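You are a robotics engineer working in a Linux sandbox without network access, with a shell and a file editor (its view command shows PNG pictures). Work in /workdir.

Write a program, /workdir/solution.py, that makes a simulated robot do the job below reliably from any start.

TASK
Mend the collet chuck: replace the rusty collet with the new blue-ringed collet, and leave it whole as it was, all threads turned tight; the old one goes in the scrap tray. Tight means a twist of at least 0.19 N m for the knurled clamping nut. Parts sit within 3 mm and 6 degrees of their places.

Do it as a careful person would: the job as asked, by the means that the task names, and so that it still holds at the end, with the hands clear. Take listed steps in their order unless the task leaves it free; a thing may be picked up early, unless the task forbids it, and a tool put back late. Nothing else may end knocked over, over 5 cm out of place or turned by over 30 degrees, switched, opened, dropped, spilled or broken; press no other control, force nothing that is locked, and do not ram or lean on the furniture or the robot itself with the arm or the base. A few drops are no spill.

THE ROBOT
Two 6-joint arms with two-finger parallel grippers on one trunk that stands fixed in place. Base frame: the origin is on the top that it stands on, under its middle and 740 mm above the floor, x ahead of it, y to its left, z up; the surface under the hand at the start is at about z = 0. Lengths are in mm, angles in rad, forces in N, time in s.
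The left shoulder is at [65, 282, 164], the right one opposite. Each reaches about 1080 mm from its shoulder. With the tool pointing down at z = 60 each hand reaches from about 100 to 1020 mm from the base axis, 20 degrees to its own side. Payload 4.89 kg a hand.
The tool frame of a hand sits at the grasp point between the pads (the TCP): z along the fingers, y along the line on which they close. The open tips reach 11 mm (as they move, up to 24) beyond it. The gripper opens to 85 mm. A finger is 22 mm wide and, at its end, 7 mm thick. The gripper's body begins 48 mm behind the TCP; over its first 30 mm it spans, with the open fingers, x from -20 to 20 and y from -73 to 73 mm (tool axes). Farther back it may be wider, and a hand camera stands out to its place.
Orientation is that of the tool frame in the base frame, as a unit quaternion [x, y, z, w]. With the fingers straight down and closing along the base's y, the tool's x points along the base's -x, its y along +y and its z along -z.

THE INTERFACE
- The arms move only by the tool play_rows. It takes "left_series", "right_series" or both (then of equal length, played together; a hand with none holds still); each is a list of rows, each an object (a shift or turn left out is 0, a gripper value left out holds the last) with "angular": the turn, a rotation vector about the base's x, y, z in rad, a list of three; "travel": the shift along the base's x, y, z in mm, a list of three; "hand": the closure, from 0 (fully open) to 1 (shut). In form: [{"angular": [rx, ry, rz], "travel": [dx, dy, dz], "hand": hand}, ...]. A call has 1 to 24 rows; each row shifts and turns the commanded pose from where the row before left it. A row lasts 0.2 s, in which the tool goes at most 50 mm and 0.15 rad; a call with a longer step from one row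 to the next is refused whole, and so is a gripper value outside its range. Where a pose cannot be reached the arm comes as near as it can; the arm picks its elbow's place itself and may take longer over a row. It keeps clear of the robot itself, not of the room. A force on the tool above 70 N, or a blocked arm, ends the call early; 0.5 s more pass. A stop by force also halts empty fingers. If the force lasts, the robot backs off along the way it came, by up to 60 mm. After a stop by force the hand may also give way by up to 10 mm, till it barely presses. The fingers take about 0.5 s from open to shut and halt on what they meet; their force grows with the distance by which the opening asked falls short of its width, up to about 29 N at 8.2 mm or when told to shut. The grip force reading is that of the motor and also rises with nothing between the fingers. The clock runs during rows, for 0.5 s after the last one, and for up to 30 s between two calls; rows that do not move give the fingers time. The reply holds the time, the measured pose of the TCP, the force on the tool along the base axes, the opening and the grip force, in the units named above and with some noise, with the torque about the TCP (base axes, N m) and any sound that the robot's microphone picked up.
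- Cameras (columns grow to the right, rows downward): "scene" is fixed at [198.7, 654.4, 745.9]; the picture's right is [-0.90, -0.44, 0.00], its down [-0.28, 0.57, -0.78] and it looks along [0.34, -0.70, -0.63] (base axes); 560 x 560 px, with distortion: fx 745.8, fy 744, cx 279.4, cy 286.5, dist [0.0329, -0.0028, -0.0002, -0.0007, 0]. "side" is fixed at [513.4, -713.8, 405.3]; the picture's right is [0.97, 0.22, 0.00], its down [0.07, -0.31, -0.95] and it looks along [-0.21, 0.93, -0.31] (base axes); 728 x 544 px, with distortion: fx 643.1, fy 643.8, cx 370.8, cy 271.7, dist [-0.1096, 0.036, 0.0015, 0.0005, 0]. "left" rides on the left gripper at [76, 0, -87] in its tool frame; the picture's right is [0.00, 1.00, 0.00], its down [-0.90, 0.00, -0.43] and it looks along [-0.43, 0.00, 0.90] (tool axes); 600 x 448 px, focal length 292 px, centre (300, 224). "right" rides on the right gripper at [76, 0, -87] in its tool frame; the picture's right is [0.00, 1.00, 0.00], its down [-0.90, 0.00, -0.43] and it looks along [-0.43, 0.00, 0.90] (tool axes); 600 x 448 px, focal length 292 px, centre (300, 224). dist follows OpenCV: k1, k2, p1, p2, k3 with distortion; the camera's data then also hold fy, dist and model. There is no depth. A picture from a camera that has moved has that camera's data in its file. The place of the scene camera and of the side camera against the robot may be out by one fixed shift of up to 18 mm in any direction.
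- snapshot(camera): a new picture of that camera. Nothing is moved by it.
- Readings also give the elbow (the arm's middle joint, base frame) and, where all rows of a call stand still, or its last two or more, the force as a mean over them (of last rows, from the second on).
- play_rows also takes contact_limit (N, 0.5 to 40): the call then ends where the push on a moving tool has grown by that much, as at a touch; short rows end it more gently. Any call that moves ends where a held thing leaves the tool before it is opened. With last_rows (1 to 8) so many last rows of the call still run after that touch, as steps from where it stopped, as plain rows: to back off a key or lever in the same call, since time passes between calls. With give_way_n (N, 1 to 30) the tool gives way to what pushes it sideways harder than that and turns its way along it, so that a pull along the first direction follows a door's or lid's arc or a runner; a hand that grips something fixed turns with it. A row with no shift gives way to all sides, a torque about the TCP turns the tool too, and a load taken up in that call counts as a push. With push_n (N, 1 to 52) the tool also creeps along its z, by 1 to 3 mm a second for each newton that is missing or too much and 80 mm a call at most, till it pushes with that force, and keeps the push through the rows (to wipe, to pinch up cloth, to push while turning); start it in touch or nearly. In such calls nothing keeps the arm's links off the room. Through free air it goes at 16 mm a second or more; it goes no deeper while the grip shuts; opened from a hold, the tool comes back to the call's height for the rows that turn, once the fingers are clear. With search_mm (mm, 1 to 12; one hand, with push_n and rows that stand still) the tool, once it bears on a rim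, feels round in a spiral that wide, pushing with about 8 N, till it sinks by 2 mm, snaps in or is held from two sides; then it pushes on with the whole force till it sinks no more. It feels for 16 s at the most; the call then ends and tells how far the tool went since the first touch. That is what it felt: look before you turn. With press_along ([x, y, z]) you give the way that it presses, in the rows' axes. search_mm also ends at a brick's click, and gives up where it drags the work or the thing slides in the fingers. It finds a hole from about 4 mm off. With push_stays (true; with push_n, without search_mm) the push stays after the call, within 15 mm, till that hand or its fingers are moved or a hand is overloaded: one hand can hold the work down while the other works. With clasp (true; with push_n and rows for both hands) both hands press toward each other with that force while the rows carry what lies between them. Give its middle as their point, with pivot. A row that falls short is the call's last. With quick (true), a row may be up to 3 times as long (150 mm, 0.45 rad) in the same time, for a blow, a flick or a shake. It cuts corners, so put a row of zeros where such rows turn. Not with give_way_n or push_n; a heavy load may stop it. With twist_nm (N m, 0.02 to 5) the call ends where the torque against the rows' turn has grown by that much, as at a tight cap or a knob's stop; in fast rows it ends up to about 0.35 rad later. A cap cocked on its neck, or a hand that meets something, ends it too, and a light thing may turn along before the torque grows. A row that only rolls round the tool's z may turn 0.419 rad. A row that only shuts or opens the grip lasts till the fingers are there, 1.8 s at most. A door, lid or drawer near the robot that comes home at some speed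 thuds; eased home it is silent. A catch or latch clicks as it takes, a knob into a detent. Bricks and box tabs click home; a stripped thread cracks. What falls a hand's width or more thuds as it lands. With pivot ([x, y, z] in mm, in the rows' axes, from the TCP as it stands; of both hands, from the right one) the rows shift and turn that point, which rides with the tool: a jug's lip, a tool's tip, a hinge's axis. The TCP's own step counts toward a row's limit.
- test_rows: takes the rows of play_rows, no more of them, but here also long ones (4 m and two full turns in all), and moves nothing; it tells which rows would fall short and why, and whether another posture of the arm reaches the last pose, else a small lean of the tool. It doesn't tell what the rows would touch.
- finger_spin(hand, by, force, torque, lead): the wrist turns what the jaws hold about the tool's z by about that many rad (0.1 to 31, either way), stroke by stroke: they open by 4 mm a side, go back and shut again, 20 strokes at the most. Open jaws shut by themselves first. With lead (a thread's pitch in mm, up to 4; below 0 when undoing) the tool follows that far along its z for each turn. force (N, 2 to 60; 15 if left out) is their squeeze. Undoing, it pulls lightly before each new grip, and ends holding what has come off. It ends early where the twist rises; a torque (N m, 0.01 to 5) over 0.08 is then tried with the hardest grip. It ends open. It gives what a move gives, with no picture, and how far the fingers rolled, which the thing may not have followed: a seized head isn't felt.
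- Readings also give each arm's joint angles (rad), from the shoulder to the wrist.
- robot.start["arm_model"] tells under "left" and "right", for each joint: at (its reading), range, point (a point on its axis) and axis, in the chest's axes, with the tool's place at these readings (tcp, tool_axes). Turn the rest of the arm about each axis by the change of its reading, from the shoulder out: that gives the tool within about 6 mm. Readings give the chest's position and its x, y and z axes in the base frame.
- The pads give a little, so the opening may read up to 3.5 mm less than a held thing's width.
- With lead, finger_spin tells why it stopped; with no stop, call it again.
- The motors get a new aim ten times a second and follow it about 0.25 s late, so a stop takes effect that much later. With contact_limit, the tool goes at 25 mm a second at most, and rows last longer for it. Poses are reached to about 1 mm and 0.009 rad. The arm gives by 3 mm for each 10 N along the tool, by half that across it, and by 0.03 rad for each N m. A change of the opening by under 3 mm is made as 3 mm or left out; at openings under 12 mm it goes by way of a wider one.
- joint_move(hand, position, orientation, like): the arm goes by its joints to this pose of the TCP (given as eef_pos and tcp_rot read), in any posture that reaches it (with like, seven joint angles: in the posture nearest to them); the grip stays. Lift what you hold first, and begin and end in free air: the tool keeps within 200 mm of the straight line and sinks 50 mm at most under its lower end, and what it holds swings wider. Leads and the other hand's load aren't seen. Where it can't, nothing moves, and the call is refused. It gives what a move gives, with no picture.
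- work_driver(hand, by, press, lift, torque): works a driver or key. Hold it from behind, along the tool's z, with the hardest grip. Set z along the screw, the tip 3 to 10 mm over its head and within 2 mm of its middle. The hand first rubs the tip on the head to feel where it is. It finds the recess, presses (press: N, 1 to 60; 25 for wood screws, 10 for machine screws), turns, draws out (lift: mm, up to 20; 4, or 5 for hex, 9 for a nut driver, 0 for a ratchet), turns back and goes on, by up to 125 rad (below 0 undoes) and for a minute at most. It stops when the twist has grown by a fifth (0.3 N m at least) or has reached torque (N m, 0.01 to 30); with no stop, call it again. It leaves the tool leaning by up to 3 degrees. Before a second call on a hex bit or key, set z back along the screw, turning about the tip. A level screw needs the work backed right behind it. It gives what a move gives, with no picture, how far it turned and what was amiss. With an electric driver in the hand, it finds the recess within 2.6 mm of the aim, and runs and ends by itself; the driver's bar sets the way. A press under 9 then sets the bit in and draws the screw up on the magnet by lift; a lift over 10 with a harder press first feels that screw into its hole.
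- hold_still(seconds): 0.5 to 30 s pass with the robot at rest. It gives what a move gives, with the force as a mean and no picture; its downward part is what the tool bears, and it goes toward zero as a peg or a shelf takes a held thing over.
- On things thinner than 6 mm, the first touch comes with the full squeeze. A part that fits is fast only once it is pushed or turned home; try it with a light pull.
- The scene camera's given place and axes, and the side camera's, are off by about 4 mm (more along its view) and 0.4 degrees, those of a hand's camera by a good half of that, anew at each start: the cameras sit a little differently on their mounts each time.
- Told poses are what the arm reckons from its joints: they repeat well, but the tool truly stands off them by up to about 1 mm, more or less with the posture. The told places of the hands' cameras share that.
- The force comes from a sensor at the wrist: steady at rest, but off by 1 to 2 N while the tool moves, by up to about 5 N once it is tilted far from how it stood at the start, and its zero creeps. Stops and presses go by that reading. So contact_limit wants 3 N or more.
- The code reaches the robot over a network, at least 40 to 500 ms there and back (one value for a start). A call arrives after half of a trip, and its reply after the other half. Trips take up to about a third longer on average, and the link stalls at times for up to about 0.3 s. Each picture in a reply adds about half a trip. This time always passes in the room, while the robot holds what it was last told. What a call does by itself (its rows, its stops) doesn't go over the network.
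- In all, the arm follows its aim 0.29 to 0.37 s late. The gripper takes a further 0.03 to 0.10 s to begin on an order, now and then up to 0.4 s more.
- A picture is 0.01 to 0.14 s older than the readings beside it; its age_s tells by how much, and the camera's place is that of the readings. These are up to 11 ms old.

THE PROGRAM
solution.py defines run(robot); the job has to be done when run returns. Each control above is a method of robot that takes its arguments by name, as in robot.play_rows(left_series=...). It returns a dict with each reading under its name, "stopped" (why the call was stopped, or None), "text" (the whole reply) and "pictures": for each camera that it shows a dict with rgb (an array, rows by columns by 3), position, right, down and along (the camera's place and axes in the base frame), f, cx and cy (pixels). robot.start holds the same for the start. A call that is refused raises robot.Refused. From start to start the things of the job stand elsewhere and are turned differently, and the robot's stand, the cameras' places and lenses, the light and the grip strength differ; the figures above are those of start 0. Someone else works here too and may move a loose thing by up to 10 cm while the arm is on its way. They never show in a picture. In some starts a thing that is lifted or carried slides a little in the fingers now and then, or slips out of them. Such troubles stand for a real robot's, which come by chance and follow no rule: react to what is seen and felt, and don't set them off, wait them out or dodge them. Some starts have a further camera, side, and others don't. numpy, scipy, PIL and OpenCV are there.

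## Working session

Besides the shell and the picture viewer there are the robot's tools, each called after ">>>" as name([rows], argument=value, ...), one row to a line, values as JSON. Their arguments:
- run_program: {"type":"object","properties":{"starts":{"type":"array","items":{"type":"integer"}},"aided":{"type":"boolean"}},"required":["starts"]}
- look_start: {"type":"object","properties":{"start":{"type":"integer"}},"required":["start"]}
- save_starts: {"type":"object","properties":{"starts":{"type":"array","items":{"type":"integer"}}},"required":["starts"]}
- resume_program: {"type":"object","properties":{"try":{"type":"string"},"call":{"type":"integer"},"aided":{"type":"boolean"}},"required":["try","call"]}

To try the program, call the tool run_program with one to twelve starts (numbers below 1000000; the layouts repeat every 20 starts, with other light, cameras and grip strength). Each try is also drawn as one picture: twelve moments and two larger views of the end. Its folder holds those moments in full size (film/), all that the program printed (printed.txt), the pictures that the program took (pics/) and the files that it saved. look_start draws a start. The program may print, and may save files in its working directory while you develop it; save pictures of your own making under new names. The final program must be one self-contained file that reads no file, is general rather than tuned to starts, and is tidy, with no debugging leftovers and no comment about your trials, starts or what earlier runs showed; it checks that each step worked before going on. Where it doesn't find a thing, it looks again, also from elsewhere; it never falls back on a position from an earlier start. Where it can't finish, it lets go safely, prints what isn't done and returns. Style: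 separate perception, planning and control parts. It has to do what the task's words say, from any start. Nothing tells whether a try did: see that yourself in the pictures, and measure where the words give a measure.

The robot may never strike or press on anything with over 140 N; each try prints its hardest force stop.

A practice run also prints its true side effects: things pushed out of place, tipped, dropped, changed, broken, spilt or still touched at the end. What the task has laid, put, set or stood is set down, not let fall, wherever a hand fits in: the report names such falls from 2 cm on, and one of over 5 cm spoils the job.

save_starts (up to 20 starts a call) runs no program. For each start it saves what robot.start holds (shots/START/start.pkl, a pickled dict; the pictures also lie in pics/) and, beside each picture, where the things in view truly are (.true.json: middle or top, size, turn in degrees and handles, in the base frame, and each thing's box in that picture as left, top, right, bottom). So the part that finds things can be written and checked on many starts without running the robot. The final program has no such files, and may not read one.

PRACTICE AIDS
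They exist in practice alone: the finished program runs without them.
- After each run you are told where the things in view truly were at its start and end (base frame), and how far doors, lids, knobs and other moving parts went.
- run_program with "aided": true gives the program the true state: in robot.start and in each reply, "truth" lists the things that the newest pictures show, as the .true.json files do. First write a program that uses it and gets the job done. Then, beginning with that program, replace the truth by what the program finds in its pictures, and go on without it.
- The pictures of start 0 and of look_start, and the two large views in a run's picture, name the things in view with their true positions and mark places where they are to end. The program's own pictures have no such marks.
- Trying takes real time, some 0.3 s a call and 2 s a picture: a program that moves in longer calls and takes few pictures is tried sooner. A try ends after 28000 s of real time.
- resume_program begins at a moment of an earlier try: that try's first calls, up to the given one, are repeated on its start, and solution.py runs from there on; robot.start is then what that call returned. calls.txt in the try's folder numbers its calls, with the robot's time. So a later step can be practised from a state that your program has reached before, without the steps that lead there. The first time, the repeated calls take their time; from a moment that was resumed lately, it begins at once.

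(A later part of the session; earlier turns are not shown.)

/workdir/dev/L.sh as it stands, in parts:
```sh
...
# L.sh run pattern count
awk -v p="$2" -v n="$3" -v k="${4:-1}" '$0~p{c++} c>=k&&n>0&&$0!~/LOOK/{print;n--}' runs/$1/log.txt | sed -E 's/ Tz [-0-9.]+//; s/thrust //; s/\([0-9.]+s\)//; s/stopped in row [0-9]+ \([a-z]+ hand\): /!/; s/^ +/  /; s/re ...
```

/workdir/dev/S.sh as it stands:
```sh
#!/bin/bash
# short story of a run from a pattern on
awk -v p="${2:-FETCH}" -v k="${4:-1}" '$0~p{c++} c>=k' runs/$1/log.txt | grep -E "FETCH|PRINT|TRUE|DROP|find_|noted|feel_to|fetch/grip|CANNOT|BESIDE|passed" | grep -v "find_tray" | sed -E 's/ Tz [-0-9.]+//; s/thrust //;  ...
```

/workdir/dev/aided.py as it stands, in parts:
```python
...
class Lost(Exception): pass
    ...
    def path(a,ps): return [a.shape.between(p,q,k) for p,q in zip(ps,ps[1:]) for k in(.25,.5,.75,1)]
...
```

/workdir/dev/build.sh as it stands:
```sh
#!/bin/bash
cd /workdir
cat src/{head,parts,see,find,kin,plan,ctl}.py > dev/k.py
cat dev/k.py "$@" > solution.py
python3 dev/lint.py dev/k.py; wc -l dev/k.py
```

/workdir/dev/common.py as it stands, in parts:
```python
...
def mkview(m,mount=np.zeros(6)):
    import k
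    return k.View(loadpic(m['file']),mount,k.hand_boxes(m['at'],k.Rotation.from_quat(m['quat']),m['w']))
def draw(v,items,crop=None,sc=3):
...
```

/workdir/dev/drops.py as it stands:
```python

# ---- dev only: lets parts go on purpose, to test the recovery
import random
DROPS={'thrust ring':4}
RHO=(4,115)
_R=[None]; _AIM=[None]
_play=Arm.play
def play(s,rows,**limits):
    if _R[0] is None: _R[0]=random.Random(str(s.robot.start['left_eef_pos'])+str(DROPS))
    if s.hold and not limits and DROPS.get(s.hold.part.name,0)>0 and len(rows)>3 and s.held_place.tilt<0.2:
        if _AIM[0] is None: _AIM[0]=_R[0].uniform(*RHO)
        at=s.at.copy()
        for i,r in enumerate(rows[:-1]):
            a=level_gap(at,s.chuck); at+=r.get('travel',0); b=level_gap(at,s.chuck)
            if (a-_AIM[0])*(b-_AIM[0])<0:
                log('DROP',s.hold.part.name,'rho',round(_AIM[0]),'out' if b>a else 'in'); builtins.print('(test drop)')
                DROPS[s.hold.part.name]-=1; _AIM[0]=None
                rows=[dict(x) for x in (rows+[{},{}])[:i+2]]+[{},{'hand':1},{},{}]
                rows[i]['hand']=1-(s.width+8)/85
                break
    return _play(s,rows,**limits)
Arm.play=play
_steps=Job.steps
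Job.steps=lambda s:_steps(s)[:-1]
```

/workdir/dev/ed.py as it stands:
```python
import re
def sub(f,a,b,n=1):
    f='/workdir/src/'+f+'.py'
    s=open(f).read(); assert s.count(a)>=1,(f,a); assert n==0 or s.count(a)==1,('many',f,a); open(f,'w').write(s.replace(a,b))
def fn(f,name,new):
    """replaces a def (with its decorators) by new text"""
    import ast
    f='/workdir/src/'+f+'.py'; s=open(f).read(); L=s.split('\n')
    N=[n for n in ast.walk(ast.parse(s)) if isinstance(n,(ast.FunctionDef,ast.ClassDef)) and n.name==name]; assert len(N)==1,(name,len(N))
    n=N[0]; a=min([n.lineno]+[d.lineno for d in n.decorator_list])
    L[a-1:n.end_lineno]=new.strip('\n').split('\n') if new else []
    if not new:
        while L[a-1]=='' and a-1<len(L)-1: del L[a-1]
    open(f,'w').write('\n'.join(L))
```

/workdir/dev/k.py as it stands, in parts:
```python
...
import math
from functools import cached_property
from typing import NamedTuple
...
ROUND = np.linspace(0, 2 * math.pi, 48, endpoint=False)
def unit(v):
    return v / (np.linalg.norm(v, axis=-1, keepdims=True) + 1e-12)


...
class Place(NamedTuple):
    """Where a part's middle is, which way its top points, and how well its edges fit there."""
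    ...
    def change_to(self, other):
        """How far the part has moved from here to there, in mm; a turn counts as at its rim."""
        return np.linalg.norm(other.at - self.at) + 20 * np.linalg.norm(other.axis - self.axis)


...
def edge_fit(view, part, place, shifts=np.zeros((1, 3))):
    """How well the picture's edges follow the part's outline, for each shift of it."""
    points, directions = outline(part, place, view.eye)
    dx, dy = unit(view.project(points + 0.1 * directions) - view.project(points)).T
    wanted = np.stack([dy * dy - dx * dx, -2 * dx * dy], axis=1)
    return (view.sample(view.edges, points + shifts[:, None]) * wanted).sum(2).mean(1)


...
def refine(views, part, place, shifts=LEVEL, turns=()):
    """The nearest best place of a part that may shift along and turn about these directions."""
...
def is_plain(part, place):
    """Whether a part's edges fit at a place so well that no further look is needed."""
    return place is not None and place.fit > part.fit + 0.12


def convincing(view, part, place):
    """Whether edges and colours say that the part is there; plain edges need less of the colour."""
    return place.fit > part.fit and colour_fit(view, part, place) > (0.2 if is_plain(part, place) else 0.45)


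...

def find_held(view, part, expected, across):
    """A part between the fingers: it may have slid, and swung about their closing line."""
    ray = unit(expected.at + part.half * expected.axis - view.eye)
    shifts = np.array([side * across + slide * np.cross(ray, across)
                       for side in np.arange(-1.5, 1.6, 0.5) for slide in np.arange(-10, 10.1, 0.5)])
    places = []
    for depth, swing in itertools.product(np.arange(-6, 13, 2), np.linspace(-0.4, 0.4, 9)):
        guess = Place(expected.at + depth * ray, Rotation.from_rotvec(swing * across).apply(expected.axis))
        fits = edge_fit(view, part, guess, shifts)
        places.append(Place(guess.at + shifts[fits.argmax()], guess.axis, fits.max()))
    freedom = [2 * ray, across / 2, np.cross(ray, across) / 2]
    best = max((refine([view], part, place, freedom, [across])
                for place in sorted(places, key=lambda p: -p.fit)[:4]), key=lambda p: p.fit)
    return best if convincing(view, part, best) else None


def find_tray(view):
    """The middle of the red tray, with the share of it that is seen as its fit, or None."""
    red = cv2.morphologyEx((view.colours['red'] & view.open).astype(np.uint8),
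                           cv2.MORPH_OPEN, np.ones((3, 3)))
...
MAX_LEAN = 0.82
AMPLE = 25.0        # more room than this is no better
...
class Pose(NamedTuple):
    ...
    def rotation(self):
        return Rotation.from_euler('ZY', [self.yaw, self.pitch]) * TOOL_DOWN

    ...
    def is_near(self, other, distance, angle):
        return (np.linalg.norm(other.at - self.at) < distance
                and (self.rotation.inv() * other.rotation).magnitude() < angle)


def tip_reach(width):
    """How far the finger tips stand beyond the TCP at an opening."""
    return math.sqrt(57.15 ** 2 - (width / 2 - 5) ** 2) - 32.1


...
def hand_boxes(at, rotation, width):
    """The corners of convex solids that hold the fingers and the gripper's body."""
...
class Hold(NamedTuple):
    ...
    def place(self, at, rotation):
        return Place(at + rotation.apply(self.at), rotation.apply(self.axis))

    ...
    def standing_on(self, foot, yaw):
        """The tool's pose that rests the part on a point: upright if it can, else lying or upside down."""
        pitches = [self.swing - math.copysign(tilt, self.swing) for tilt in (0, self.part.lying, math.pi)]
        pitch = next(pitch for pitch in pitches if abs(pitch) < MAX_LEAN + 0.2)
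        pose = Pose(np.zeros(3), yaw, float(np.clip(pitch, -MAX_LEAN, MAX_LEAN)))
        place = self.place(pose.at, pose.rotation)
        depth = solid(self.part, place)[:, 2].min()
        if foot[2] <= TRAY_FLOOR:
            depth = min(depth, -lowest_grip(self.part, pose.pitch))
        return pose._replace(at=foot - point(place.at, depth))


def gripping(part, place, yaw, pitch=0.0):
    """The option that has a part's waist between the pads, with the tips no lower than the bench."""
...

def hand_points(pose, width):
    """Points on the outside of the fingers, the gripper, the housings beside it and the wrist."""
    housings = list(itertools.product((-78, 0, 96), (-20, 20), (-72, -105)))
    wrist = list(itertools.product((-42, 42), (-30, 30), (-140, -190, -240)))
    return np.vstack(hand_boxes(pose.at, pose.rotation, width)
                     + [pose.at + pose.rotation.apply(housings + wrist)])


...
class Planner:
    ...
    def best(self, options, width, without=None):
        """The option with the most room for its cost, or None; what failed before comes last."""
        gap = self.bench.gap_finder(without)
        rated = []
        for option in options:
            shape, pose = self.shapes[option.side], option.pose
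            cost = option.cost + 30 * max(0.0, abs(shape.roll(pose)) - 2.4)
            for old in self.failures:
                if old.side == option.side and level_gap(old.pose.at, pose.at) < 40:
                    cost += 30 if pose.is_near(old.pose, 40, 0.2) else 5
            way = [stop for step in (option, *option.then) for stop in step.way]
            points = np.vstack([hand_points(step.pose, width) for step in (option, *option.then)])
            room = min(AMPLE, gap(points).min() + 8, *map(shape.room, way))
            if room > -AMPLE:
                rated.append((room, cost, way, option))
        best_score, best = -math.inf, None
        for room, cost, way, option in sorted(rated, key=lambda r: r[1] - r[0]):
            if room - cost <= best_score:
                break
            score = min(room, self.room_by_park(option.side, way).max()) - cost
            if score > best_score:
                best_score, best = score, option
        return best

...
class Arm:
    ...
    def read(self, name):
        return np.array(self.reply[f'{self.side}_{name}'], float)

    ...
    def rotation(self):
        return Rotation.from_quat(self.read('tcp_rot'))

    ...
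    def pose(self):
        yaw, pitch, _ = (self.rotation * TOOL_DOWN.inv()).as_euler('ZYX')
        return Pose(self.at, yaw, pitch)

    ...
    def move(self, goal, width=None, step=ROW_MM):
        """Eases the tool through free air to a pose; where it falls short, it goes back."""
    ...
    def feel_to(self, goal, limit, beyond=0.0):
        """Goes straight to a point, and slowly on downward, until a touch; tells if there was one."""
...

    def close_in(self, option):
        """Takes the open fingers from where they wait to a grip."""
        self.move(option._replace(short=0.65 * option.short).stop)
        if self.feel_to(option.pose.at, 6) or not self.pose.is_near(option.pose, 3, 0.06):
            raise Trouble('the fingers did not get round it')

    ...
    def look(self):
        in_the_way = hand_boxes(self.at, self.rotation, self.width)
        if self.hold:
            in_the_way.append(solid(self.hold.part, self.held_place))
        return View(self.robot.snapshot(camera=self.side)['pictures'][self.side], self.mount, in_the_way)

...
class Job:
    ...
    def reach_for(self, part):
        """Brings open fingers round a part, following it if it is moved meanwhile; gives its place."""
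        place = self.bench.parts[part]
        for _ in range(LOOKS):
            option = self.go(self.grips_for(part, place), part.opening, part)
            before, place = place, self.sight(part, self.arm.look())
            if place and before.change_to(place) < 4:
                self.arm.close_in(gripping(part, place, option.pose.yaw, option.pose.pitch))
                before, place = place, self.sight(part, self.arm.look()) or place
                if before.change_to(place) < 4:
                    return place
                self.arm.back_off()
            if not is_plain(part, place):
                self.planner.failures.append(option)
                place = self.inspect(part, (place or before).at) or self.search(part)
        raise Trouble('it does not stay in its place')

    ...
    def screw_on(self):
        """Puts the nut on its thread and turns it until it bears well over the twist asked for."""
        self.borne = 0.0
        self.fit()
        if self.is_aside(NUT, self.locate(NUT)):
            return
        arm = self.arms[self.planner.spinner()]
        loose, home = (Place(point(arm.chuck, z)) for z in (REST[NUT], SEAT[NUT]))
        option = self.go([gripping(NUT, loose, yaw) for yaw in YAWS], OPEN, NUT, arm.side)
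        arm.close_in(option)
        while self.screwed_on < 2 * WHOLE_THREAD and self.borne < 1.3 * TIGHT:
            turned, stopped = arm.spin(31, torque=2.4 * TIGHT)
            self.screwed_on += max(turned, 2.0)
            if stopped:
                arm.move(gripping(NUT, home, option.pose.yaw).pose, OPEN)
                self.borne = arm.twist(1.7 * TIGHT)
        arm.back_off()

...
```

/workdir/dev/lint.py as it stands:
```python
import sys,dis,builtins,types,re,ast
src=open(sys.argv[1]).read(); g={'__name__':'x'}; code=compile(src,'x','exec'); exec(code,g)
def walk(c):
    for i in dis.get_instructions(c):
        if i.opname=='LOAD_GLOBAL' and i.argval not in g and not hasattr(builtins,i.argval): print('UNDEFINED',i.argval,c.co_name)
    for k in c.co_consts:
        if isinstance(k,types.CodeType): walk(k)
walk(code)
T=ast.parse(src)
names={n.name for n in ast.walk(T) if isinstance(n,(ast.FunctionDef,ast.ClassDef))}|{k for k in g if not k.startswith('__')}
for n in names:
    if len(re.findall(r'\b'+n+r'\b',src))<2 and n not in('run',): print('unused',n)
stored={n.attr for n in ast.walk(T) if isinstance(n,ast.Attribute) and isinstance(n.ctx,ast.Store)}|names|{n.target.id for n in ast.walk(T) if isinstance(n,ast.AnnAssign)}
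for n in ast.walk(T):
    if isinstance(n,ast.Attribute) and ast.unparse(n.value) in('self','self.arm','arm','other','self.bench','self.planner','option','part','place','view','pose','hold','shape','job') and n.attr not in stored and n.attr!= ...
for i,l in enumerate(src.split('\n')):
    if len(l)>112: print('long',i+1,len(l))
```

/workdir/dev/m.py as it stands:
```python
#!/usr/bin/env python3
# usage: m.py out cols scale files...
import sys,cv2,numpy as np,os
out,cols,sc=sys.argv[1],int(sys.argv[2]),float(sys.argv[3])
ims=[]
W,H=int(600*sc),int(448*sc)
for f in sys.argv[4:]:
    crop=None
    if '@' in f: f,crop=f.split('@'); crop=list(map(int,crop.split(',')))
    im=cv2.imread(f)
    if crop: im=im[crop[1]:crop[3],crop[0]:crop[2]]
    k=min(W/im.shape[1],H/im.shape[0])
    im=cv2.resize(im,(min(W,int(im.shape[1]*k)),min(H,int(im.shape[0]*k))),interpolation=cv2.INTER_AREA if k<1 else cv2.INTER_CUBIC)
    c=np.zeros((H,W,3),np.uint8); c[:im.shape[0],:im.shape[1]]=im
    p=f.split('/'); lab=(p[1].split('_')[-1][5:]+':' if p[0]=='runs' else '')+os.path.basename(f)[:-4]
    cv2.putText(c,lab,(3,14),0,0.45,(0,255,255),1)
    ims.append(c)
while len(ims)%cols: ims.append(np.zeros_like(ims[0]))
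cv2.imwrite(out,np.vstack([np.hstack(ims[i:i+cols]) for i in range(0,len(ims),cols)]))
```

```bash
cd /workdir; python3 - <<'E'
import sys; sys.path.insert(0,'dev')
from ed import *
fn('plan','hand_points','')
fn('kin','hand_boxes','''
def hand_solids(width):
    """The corners of convex solids that hold the fingers and the gripper's body, in the tool's frame."""
    tip, gap = tip_reach(width), width / 2
    knuckle = min(gap + 30, 73)
    pad = [(gap, tip), (gap + 8, tip), (gap, tip - 38), (gap + 14, tip - 22), (gap + 20, tip - 45)]
    link = [(gap + 2, tip - 38), (knuckle, tip - 48), (73, -48), (8, -52)]
    body = [(0, -48), (40, -48), (40, -60), (0, -60)]
    return [np.array([(x, side * y, z) for y, z in shape for x in (-depth, depth)])
            for shape, depth in ((pad, 12), (link, 16), (body, 18)) for side in (-1, 1)]


@cache
def hand_surface(width):
    """Points all over the fingers, the gripper, the housings beside it and the wrist."""
    between = [(a + b) / 2 for corners in hand_solids(width)
               for a, b in itertools.combinations_with_replacement(corners, 2)]
    housings = itertools.product(np.linspace(-78, 96, 10), (-20, 0, 20), (-72, -105))
    wrist = [(42 * math.cos(a), 42 * math.sin(a), z) for a in ROUND[::4] for z in range(-240, -80, 25)]
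    return np.array([*between, *housings, *wrist])


def hand_points(pose, width):
    return pose.at + pose.rotation.apply(hand_surface(width))
''')
sub('head','from functools import cached_property','from functools import cache, cached_property')
sub('ctl','in_the_way = hand_boxes(self.at, self.rotation, self.width)','in_the_way = [self.at + self.rotation.apply(corners) for corners in hand_solids(self.width)]')
sub('plan','''        pitch = next(pitch for pitch in pitches if abs(pitch) < MAX_LEAN + 0.2)
''','''        pitch = next(pitch for pitch in pitches if abs(pitch) < MAX_LEAN + 0.28)
''')
fn('find','find_held','''
def find_held(view, part, expected, across):
    """A part between the fingers: it may have slid, and swung about their closing line."""
    def merit(place):
        return place.fit - 0.008 * expected.change_to(place)

    ray = unit(expected.at + part.half * expected.axis - view.eye)
    shifts = np.array([side * across + slide * np.cross(ray, across)
                       for side in np.arange(-1.5, 1.6, 0.5) for slide in np.arange(-10, 10.1, 0.5)])
    places = []
    for depth, swing in itertools.product(np.arange(-6, 13, 2), np.linspace(-0.4, 0.4, 9)):
        guess = Place(expected.at + depth * ray, Rotation.from_rotvec(swing * across).apply(expected.axis))
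        fits = edge_fit(view, part, guess, shifts)
        places.append(Place(guess.at + shifts[fits.argmax()], guess.axis, fits.max()))
    freedom = [2 * ray, across / 2, np.cross(ray, across) / 2]
    best = max((refine([view], part, place, freedom, [across]) for place in sorted(places, key=merit)[-4:]),
               key=merit)
    return best if is_plain(part, best) and convincing(view, part, best) else None
''')
s=open('dev/common.py').read()
s=s.replace("k.hand_boxes(m['at'],k.Rotation.from_quat(m['quat']),m['w'])","[m['at']+k.Rotation.from_quat(m['quat']).apply(c) for c in k.hand_solids(m['w'])]")
open('dev/common.py','w').write(s)
E
dev/build.sh; python3 -V; python3 dev/m.py pics/a.png 4 0.6 $(ls runs/018_start19/film/*.png | tail -12 | head -8)
```

```text
ATTR? sum 511
1580 dev/k.py
Python 3.13.15
```

View /workdir/pics/a.png

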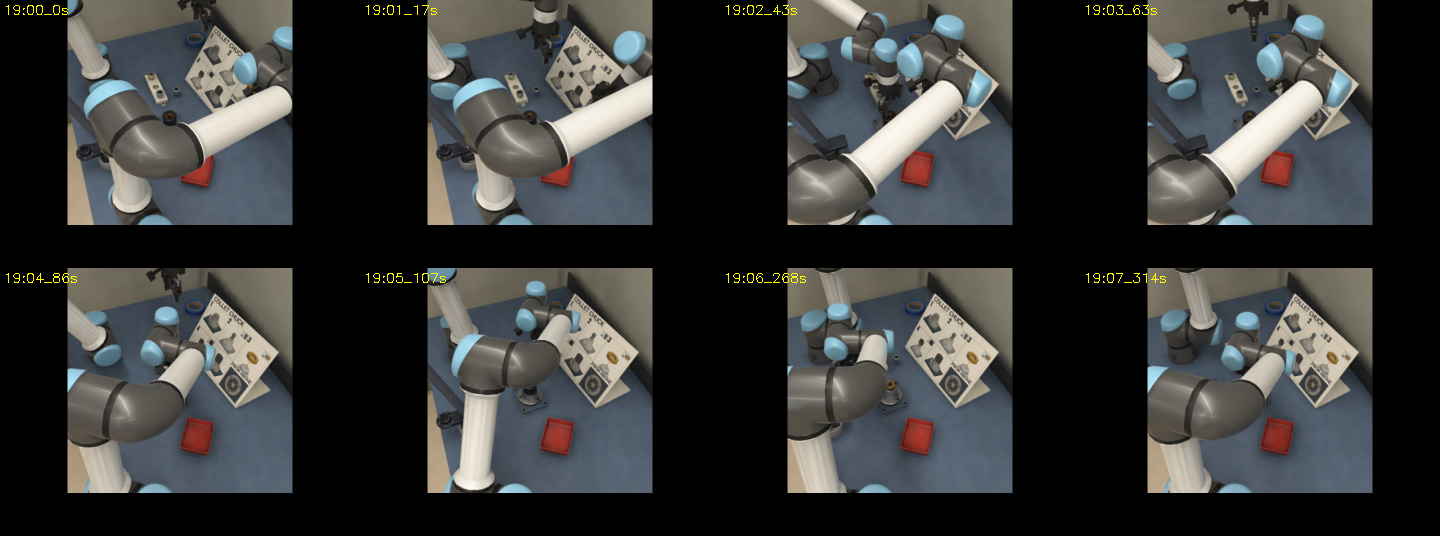

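```bash
cd /workdir; python3 - <<'E'
import sys; sys.path.insert(0,'dev')
from ed import *
sub('plan','''            if room > -AMPLE:
''','''            if room > -AMPLE and gap(hand_points(option.stop, width)).min() > 0:
''')
sub('ctl','''        self.move(option._replace(short=0.65 * option.short).stop)
''','')
sub('ctl','def close_in(self, option):','def close_in(self, pose):')
sub('ctl','self.feel_to(option.pose.at, 6) or not self.pose.is_near(option.pose, 3, 0.06)','self.feel_to(pose.at, 6) or not self.pose.is_near(pose, 3, 0.06)')
sub('ctl','self.arm.close_in(gripping(part, place, option.pose.yaw, option.pose.pitch))','self.arm.close_in(gripping(part, place, option.pose.yaw, option.pose.pitch).pose)')
sub('ctl','arm.close_in(option)','arm.close_in(option.pose)')
s=open('dev/drops.py').read()
s=s.replace("DROPS={'thrust ring':4}","DROPS={'thrust ring':1}").replace("RHO=(4,115)","RHO=(4,130)")
s=s.replace("str(DROPS))\n","str(DROPS)); DROPS[_R[0].choice(['nut','rusty collet','new collet'])]=1\n")
open('dev/drops.py','w').write(s)
E
dev/build.sh dev/debug.py dev/drops.py
```

```text
ATTR? sum 511
1579 dev/k.py
```

>>> run_program(starts=[0,1,3,5,6,8,12,14], aided=true)

```text
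start 0: the program ran to its end; ended at 742 s after 252 calls; force stops 0; side effects: none; picture: runs/019_start0/film.png
truly, at the start (base frame, mm): new blue-ringed collet middle [432.0, 78.0, 22.0], turned -166.0 degrees; brass thrust ring middle [320.0, 50.0, 94.0], turned -90.0 degrees; knurled clamping nut middle [320.0, 50.0, 85.0], turned -90.0 degrees; rusty collet middle [320.0, 50.0, 69.0], turned -90.0 degrees; scrap tray top [397.0, -104.0, 4.0], turned -79.0 degrees; leaflet middle [655.0, 150.0, 133.0], turned -99.0 degrees; new yellow-ringed collet middle [340.0, 364.0, 27.0], turned -90.0 degrees; new green-ringed collet middle [340.0, 236.0, 27.0], turned -90.0 degrees; scrap tray middle [397.0, -104.0, 15.0], turned -79.0 degrees; masking tape middle [660.0, 570.0, 13.0], turned -72.0 degrees
truly, at the end (base frame, mm): new blue-ringed collet middle [396.0, 273.0, 15.0], turned 22.0 degrees; brass thrust ring middle [271.0, 169.0, 5.0], turned -128.0 degrees; knurled clamping nut middle [155.0, 80.0, 19.0], turned -43.0 degrees; rusty collet middle [397.0, -100.0, 26.0], turned -113.0 degrees; scrap tray top [397.0, -104.0, 4.0], turned -79.0 degrees; new yellow-ringed collet middle [340.0, 364.0, 27.0], turned -90.0 degrees; new green-ringed collet middle [340.0, 236.0, 27.0], turned -90.0 degrees; scrap tray middle [397.0, -104.0, 15.0], turned -79.0 degrees; leaflet middle [657.0, 150.0, 133.0], turned -98.0 degrees
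Done: find the chuck, the scrap tray and the new collet.
Done: take off the nut.
(test drop)
The thrust ring: it slipped out of the fingers.
Done: take off the thrust ring.
Done: put the rusty collet in the tray.
(test drop)
The new collet: it slipped out of the fingers.
The new collet: the fingers did not get round it.
The new collet: the fingers did not get round it.
The new collet: the fingers did not get round it.
The new collet: the fingers did not get round it.
The new collet: the fingers did not get round it.
The new collet: the fingers did not get round it.
The new collet: the fingers did not get round it.
The new collet: the fingers did not get round it.
The new collet: the fingers did not get round it.
Stopped: the new collet is not in its place after 10 tries. Not done: put in the new collet; put on the thrust ring.

start 1: the program ran to its end; ended at 653 s after 238 calls; force stops 0; side effects: none; picture: runs/019_start1/film.png
truly, at the start (base frame, mm): new blue-ringed collet middle [136.0, 147.0, 22.0], turned -158.0 degrees; brass thrust ring middle [320.0, 50.0, 94.0], turned -90.0 degrees; knurled clamping nut middle [320.0, 50.0, 85.0], turned -90.0 degrees; rusty collet middle [320.0, 50.0, 69.0], turned -90.0 degrees; scrap tray top [291.0, -218.0, 4.0], turned -118.0 degrees; leaflet middle [642.0, 39.0, 133.0], turned -86.0 degrees; scrap tray middle [291.0, -218.0, 15.0], turned -118.0 degrees; new yellow-ringed collet middle [340.0, 364.0, 27.0], turned -90.0 degrees; new green-ringed collet middle [340.0, 236.0, 27.0], turned -90.0 degrees; masking tape middle [660.0, 570.0, 13.0], turned -72.0 degrees
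truly, at the end (base frame, mm): new blue-ringed collet middle [320.0, 51.0, 69.0], turned 24.0 degrees; brass thrust ring middle [320.0, 49.0, 94.0], turned -153.0 degrees; knurled clamping nut middle [191.0, -64.0, 19.0], turned -134.0 degrees; rusty collet middle [289.0, -217.0, 26.0], turned -112.0 degrees; scrap tray top [291.0, -218.0, 4.0], turned -118.0 degrees; new green-ringed collet middle [340.0, 236.0, 27.0], turned -90.0 degrees; leaflet middle [642.0, 39.0, 133.0], turned -86.0 degrees; scrap tray middle [291.0, -218.0, 15.0], turned -118.0 degrees; new yellow-ringed collet middle [340.0, 364.0, 27.0], turned -90.0 degrees
Done: find the chuck, the scrap tray and the new collet.
Done: take off the nut.
(test drop)
The thrust ring: it slipped out of the fingers.
Done: take off the thrust ring.
Done: put the rusty collet in the tray.
(test drop)
The new collet: it slipped out of the fingers.
Done: put in the new collet.
Done: put on the thrust ring.
The nut bore a twist of 0.00 N m.

start 3: the program ran to its end; ended at 514 s after 208 calls; force stops 0; side effects: none; picture: runs/019_start3/film.png
truly, at the start (base frame, mm): new blue-ringed collet middle [264.0, 285.0, 22.0], turned 158.0 degrees; brass thrust ring middle [320.0, 50.0, 94.0], turned -90.0 degrees; knurled clamping nut middle [320.0, 50.0, 85.0], turned -90.0 degrees; scrap tray top [243.0, -128.0, 4.0], turned -103.0 degrees; leaflet middle [565.0, 144.0, 133.0], turned -108.0 degrees; new yellow-ringed collet middle [340.0, 364.0, 27.0], turned -90.0 degrees; new green-ringed collet middle [340.0, 236.0, 27.0], turned -90.0 degrees; scrap tray middle [243.0, -128.0, 15.0], turned -103.0 degrees; masking tape middle [660.0, 570.0, 13.0], turned -72.0 degrees
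truly, at the end (base frame, mm): new blue-ringed collet middle [320.0, 50.0, 69.0], turned -60.0 degrees; brass thrust ring middle [320.0, 50.0, 94.0], turned -62.0 degrees; knurled clamping nut middle [155.0, 79.0, 19.0], turned 3.0 degrees; rusty collet middle [242.0, -127.0, 26.0], turned -113.0 degrees; scrap tray top [243.0, -128.0, 4.0], turned -103.0 degrees; new green-ringed collet middle [340.0, 236.0, 27.0], turned -90.0 degrees; leaflet middle [568.0, 147.0, 133.0], turned -108.0 degrees; scrap tray middle [243.0, -128.0, 15.0], turned -103.0 degrees; new yellow-ringed collet middle [340.0, 364.0, 27.0], turned -90.0 degrees
Done: find the chuck, the scrap tray and the new collet.
Done: take off the nut.
(test drop)
The thrust ring: it slipped out of the fingers.
Done: take off the thrust ring.
Done: put the rusty collet in the tray.
(test drop)
The new collet: it slipped out of the fingers.
The new collet: the left hand fell short of its pose.
Done: put in the new collet.
Done: put on the thrust ring.
The nut bore a twist of 0.00 N m.

start 5: the program ran to its end; ended at 631 s after 289 calls; force stops 0; side effects: collet old was dropped, not set down; picture: runs/019_start5/film.png
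truly, at the start (base frame, mm): new blue-ringed collet middle [299.0, 114.0, 22.0], turned -141.0 degrees; brass thrust ring middle [170.0, 0.0, 94.0], turned -90.0 degrees; knurled clamping nut middle [170.0, 0.0, 85.0], turned -90.0 degrees; rusty collet middle [170.0, 0.0, 69.0], turned -90.0 degrees; scrap tray top [63.0, -184.0, 4.0], turned -117.0 degrees; leaflet middle [474.0, -11.0, 133.0], turned -79.0 degrees
truly, at the end (base frame, mm): new blue-ringed collet middle [299.0, 114.0, 22.0], turned -141.0 degrees; brass thrust ring middle [193.0, -103.0, 5.0], turned -100.0 degrees; knurled clamping nut middle [244.0, -154.0, 19.0], turned 24.0 degrees; rusty collet middle [132.0, -293.0, 15.0], turned 150.0 degrees; scrap tray top [47.0, -210.0, 4.0], turned -126.0 degrees; scrap tray middle [47.0, -210.0, 15.0], turned -126.0 degrees; leaflet middle [474.0, -11.0, 133.0], turned -79.0 degrees
Done: find the chuck, the scrap tray and the new collet.
Done: take off the nut.
(test drop)
The thrust ring: it slipped out of the fingers.
Done: take off the thrust ring.
(test drop)
The rusty collet: it slipped out of the fingers.
The rusty collet: no hand can get there.
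The rusty collet: no hand can get there.
The rusty collet: no hand can get there.
The rusty collet: no hand can get there.
The rusty collet: no hand can get there.
The rusty collet: no hand can get there.
The rusty collet: no hand can get there.
The rusty collet: no hand can get there.
The rusty collet: no hand can get there.
Stopped: the rusty collet is not in its place after 10 tries. Not done: put the rusty collet in the tray; put in the new collet; put on the thrust ring.

start 6: the program ran to its end; ended at 1986 s after 690 calls; force stops 0; side effects: none; picture: runs/019_start6/film.png
truly, at the start (base frame, mm): new blue-ringed collet middle [344.0, -167.0, 22.0], turned 119.0 degrees; brass thrust ring middle [220.0, -100.0, 94.0], turned -90.0 degrees; knurled clamping nut middle [220.0, -100.0, 85.0], turned -90.0 degrees; rusty collet middle [220.0, -100.0, 69.0], turned -90.0 degrees; scrap tray top [249.0, -386.0, 4.0], turned -98.0 degrees; leaflet middle [535.0, -118.0, 133.0], turned -103.0 degrees; scrap tray middle [249.0, -386.0, 15.0], turned -98.0 degrees; new green-ringed collet middle [240.0, 86.0, 27.0], turned -90.0 degrees
truly, at the end (base frame, mm): new blue-ringed collet middle [220.0, -100.0, 69.0], turned 172.0 degrees; brass thrust ring middle [156.0, 121.0, 21.0], turned 67.0 degrees; knurled clamping nut middle [334.0, 25.0, 19.0], turned 26.0 degrees; rusty collet middle [250.0, -386.0, 26.0], turned -90.0 degrees; scrap tray top [249.0, -386.0, 4.0], turned -98.0 degrees; new green-ringed collet middle [240.0, 86.0, 27.0], turned -90.0 degrees; new yellow-ringed collet middle [240.0, 214.0, 27.0], turned -90.0 degrees
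Done: find the chuck, the scrap tray and the new collet.
Done: take off the nut.
(test drop)
The thrust ring: it slipped out of the fingers.
Done: take off the thrust ring.
Done: put the rusty collet in the tray.
(test drop)
The new collet: it slipped out of the fingers.
The new collet: the fingers did not get round it.
The new collet: the fingers did not get round it.
The new collet: it does not stay in its place.
Done: put in the new collet.
The thrust ring: no hand can get there.
The thrust ring: no hand can get there.
The thrust ring: no hand can get there.
Stopped: call cap. Not done: put on the thrust ring.

start 8: the program ran to its end; ended at 492 s after 150 calls; force stops 0; side effects: collet old was dropped, not set down; picture: runs/019_start8/film.png
truly, at the start (base frame, mm): new blue-ringed collet middle [209.0, 154.0, 22.0], turned -36.0 degrees; brass thrust ring middle [320.0, -100.0, 94.0], turned -90.0 degrees; knurled clamping nut middle [320.0, -100.0, 85.0], turned -90.0 degrees; rusty collet middle [320.0, -100.0, 69.0], turned -90.0 degrees; scrap tray top [307.0, -278.0, 4.0], turned -86.0 degrees; leaflet middle [585.0, -199.0, 133.0], turned -96.0 degrees; new green-ringed collet middle [340.0, 86.0, 27.0], turned -90.0 degrees; new yellow-ringed collet middle [340.0, 214.0, 27.0], turned -90.0 degrees
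truly, at the end (base frame, mm): new blue-ringed collet middle [209.0, 154.0, 22.0], turned -36.0 degrees; brass thrust ring middle [233.0, 31.0, 5.0], turned -24.0 degrees; knurled clamping nut middle [283.0, 118.0, 29.0], turned 57.0 degrees; rusty collet middle [276.0, -203.0, 15.0], turned 107.0 degrees; scrap tray top [309.0, -287.0, 4.0], turned -85.0 degrees; scrap tray middle [309.0, -287.0, 15.0], turned -85.0 degrees; leaflet middle [585.0, -199.0, 133.0], turned -96.0 degrees; new green-ringed collet middle [340.0, 86.0, 27.0], turned -90.0 degrees
Done: find the chuck, the scrap tray and the new collet.
(test drop)
The nut: it slipped out of the fingers.
Done: take off the nut.
(test drop)
The thrust ring: it slipped out of the fingers.
Done: take off the thrust ring.
The rusty collet: it slipped out of the fingers.
The rusty collet: no hand can get there.
The rusty collet: the fingers did not get round it.
The rusty collet: the fingers did not get round it.
The rusty collet: no hand can get there.
The rusty collet: no hand can get there.
The rusty collet: no hand can get there.
The rusty collet: no hand can get there.
The rusty collet: no hand can get there.
The rusty collet: no hand can get there.
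Stopped: the rusty collet is not in its place after 10 tries. Not done: put the rusty collet in the tray; put in the new collet; put on the thrust ring.

start 12: the program ran to its end; ended at 515 s after 210 calls; force stops 0; side effects: none; picture: runs/019_start12/film.png
truly, at the start (base frame, mm): new blue-ringed collet middle [433.0, -20.0, 22.0], turned -151.0 degrees; brass thrust ring middle [320.0, 0.0, 94.0], turned -90.0 degrees; knurled clamping nut middle [320.0, 0.0, 85.0], turned -90.0 degrees; rusty collet middle [320.0, 0.0, 69.0], turned -90.0 degrees; scrap tray top [242.0, -298.0, 4.0], turned -69.0 degrees; leaflet middle [640.0, 90.0, 133.0], turned -89.0 degrees; new green-ringed collet middle [340.0, 186.0, 27.0], turned -90.0 degrees; new yellow-ringed collet middle [340.0, 314.0, 27.0], turned -90.0 degrees
truly, at the end (base frame, mm): new blue-ringed collet middle [320.0, -1.0, 69.0], turned -151.0 degrees; brass thrust ring middle [320.0, 0.0, 94.0], turned 21.0 degrees; knurled clamping nut middle [139.0, 59.0, 19.0], turned 128.0 degrees; rusty collet middle [240.0, -301.0, 26.0], turned -113.0 degrees; scrap tray top [242.0, -298.0, 4.0], turned -69.0 degrees; new green-ringed collet middle [340.0, 186.0, 27.0], turned -90.0 degrees; leaflet middle [640.0, 90.0, 133.0], turned -89.0 degrees; new yellow-ringed collet middle [340.0, 314.0, 27.0], turned -90.0 degrees
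Done: find the chuck, the scrap tray and the new collet.
(test drop)
The nut: it slipped out of the fingers.
Done: take off the nut.
(test drop)
The thrust ring: it slipped out of the fingers.
Done: take off the thrust ring.
Done: put the rusty collet in the tray.
Done: put in the new collet.
Done: put on the thrust ring.
The nut bore a twist of 0.00 N m.

start 14: the program ran to its end; ended at 713 s after 267 calls; force stops 0; side effects: none; picture: runs/019_start14/film.png
truly, at the start (base frame, mm): new blue-ringed collet middle [297.0, 62.0, 22.0], turned -149.0 degrees; brass thrust ring middle [220.0, -50.0, 94.0], turned -90.0 degrees; knurled clamping nut middle [220.0, -50.0, 85.0], turned -90.0 degrees; scrap tray top [240.0, -298.0, 4.0], turned -129.0 degrees; leaflet middle [487.0, -117.0, 133.0], turned -79.0 degrees; new green-ringed collet middle [240.0, 136.0, 27.0], turned -90.0 degrees; new yellow-ringed collet middle [240.0, 264.0, 27.0], turned -90.0 degrees
truly, at the end (base frame, mm): new blue-ringed collet middle [220.0, -50.0, 69.0], turned -104.0 degrees; brass thrust ring middle [221.0, -50.0, 94.0], turned -135.0 degrees; knurled clamping nut middle [100.0, -171.0, 19.0], turned -17.0 degrees; rusty collet middle [241.0, -297.0, 26.0], turned -113.0 degrees; scrap tray top [240.0, -298.0, 4.0], turned -129.0 degrees; scrap tray middle [240.0, -298.0, 15.0], turned -129.0 degrees; new green-ringed collet middle [240.0, 136.0, 27.0], turned -90.0 degrees; leaflet middle [491.0, -117.0, 133.0], turned -80.0 degrees; new yellow-ringed collet middle [240.0, 264.0, 27.0], turned -90.0 degrees
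Done: find the chuck, the scrap tray and the new collet.
Done: take off the nut.
(test drop)
The thrust ring: it slipped out of the fingers.
Done: take off the thrust ring.
Done: put the rusty collet in the tray.
(test drop)
The new collet: it slipped out of the fingers.
Done: put in the new collet.
Done: put on the thrust ring.
The nut bore a twist of 0.00 N m.
```

```bash
cd /workdir; for s in 0 3 14 5 8; do echo "== $s"; grep -h "DROP\|TRUE\|slipped\|left the" runs/019_start$s/log.txt | sed -E 's/ *TRUE//; s/ F .*stopped/ /' | cut -c1-100 | head -16; done; grep -B4 "fell short" runs/019_start3/log.txt | cut -c1-130
```

```text
== 0
 knurled clamping nut [155.0, 80.0, 19.0] yaw -43.0 tilt 0
DROP thrust ring rho 73 out
PRINT The thrust ring: it slipped out of the fingers.
 brass thrust ring [271.0, 169.0, 5.0] yaw -128.0 tilt 180
 rusty collet [320.0, 49.0, 69.0] yaw -90.0 tilt 0
 rusty collet [397.0, -100.0, 26.0] yaw -113.0 tilt 0
DROP new collet rho 25 in
PRINT The new collet: it slipped out of the fingers.
 new blue-ringed collet [396.0, 273.0, 15.0] yaw 22.0 tilt 82
 leaflet [657.0, 150.0, 133.0] yaw -98.0 tilt 0
== 3
 knurled clamping nut [155.0, 79.0, 19.0] yaw 3.0 tilt 0
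DROP thrust ring rho 105 out
PRINT The thrust ring: it slipped out of the fingers.
 brass thrust ring [256.0, 147.0, 5.0] yaw -63.0 tilt 0
 rusty collet [242.0, -127.0, 26.0] yaw -113.0 tilt 0
DROP new collet rho 91 in
PRINT The new collet: it slipped out of the fingers.
 new blue-ringed collet [357.0, 135.0, 15.0] yaw -82.0 tilt 82
 new blue-ringed collet [423.0, -215.0, 15.0] yaw 134.0 tilt 82
 new blue-ringed collet [423.0, -118.0, 22.0] yaw -82.0 tilt 0
 leaflet [568.0, 147.0, 133.0] yaw -108.0 tilt 0
 new blue-ringed collet [320.0, 50.0, 69.0] yaw -60.0 tilt 0
 brass thrust ring [320.0, 50.0, 94.0] yaw -62.0 tilt 0
== 14
 knurled clamping nut [100.0, -171.0, 19.0] yaw -17.0 tilt 0
DROP thrust ring rho 111 out
PRINT The thrust ring: it slipped out of the fingers.
 brass thrust ring [160.0, 49.0, 5.0] yaw -91.0 tilt 0
 rusty collet [241.0, -297.0, 26.0] yaw -113.0 tilt 0
DROP new collet rho 104 in
PRINT The new collet: it slipped out of the fingers.
 new blue-ringed collet [327.0, 75.0, 15.0] yaw 154.0 tilt 82
 leaflet [490.0, -117.0, 133.0] yaw -80.0 tilt 0
 new blue-ringed collet [351.0, 151.0, 15.0] yaw -175.0 tilt 82
 new blue-ringed collet [119.0, 152.0, 15.0] yaw -108.0 tilt 82
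 new blue-ringed collet [118.0, 152.0, 22.0] yaw -82.0 tilt 0
 new blue-ringed collet [220.0, -50.0, 69.0] yaw -104.0 tilt 0
 brass thrust ring [221.0, -50.0, 94.0] yaw -135.0 tilt 0
== 5
 knurled clamping nut [244.0, -154.0, 19.0] yaw 24.0 tilt 0
DROP thrust ring rho 113 out
PRINT The thrust ring: it slipped out of the fingers.
 brass thrust ring [193.0, -103.0, 5.0] yaw -100.0 tilt 0
DROP rusty collet rho 46 out
PRINT The rusty collet: it slipped out of the fingers.
 rusty collet [132.0, -293.0, 15.0] yaw 150.0 tilt 82
 scrap tray [47.0, -210.0, 15.0] yaw -126.0 tilt 0
== 8
DROP nut rho 36 out
PRINT The nut: it slipped out of the fingers.
 knurled clamping nut [283.0, 118.0, 29.0] yaw 57.0 tilt 90
DROP thrust ring rho 24 out
PRINT The thrust ring: it slipped out of the fingers.
 brass thrust ring [233.0, 31.0, 5.0] yaw -24.0 tilt 0
109 r go/travel/move 353.4 [316.1, -240.7, 148.9] 0.2 -0.0  in row 12 (right hand): the held thing l
PRINT The rusty collet: it slipped out of the fingers.
 rusty collet [275.0, -202.0, 15.0] yaw 107.0 tilt 82
 scrap tray [309.0, -287.0, 15.0] yaw -85.0 tilt 0
 rusty collet [276.0, -203.0, 15.0] yaw 107.0 tilt 82
      find_again new collet [357.7, 135.2, 15.2] tilt 1.45 hd 0.05 fit 0.49  col 1.00 (0.1s)
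134 l fetch/fetch/grip 374.1 [374.6, 136.0, 39.2] 0.03 -0.0 F [-0.2, 1.8, 11.0] Tz -0.02 w 32.4  
136 l go/travel/move 377.5 [373.5, 135.5, 101.4] 0.03 -0.0 F [0.4, -0.4, -1.9] Tz -0.01 w 32.4  
137 l go/travel/move 379.6 [374.8, 136.0, 39.2] 0.03 -0.0 F [0.7, -0.6, -0.8] Tz 0.01 w 32.4  
PRINT The new collet: the left hand fell short of its pose.
```

```bash
cd /workdir; dev/S.sh 019_start0 DROP 24 2; echo; dev/S.sh 019_start8 "rusty collet: it sl" 16
```

```text
DROP new collet rho 25 in
PRINT The new collet: it slipped out of the fingers.
 TRUE new blue-ringed collet [396.0,273.0,15.0] yaw 22.0 tilt 82
 TRUE leaflet [657.0,150.0,133.0] yaw -98.0 tilt 0
 on_chuck new collet None 
 loose new collet None 
 on_chuck new collet None 
 loose new collet [396.7,272.8,15.0] tilt 1.44 hd 1.75 fit 0.45 col 0.99 
 loose new collet [395.8,273.2,14.9] tilt 1.44 hd 1.79 fit 0.45 col 0.93 
 again new collet [395.7,273.2,14.8] tilt 1.43 hd 1.79 fit 0.45 col 0.92 
 loose new collet None 
 leaning new collet None 
FETCH new collet at call 149
 loose new collet [395.1,270.8,14.8] tilt 1.44 hd 1.76 fit 0.56 
 again new collet [395.2,270.8,15.0] tilt 1.45 hd 1.76 fit 0.56 
154 l close_in 465.7 [393.2,285.1,39.8] -1.35 0.0 w 54.4 !
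PRINT The new collet: the fingers did not get round it.
 loose new collet [395.3,270.7,14.9] tilt 1.44 hd 1.76 fit 0.56 
 again new collet [395.2,270.6,15.0] tilt 1.45 hd 1.76 fit 0.56 
FETCH new collet at call 157
 loose new collet [395.3,273.3,14.9] tilt 1.44 hd 1.79 fit 0.47 col 0.99 
 again new collet [395.4,272.9,15.5] tilt 1.48 hd 1.79 fit 0.50 col 0.99 
166 r close_in 503.9 [392.2,286.8,40.7] 1.77 -0.0 w 54.4 !
PRINT The new collet: the fingers did not get round it.

PRINT The rusty collet: it slipped out of the fingers.
 TRUE rusty collet [275.0,-202.0,15.0] yaw 107.0 tilt 82
 TRUE scrap tray [309.0,-287.0,15.0] yaw -85.0 tilt 0
 in_tray rusty collet None 
 loose rusty collet [275.4,-201.9,15.0] tilt 1.44 hd 0.46 fit 0.45 col 0.97 
FETCH rusty collet at call 111
PRINT The rusty collet: no hand can get there.
 loose rusty collet [275.4,-201.8,15.0] tilt 1.44 hd 0.46 fit 0.46 col 0.97 
 again rusty collet [275.3,-201.9,15.1] tilt 1.44 hd 0.46 fit 0.46 col 0.97 
FETCH rusty collet at call 113
 loose rusty collet [275.1,-201.0,15.0] tilt 1.44 hd 0.45 fit 0.55 col 0.99 
 again rusty collet [274.9,-201.1,15.3] tilt 1.46 hd 0.45 fit 0.55 col 0.99 
122 l close_in 400.2 [297.7,-190.1,51.7] 0.46 0.3 w 54.4 !
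PRINT The rusty collet: the fingers did not get round it.
 loose rusty collet [275.0,-201.0,15.0] tilt 1.44 hd 0.44 fit 0.54 col 0.98 
 again rusty collet [275.2,-201.0,14.8] tilt 1.42 hd 0.45 fit 0.55 col 0.98 
```

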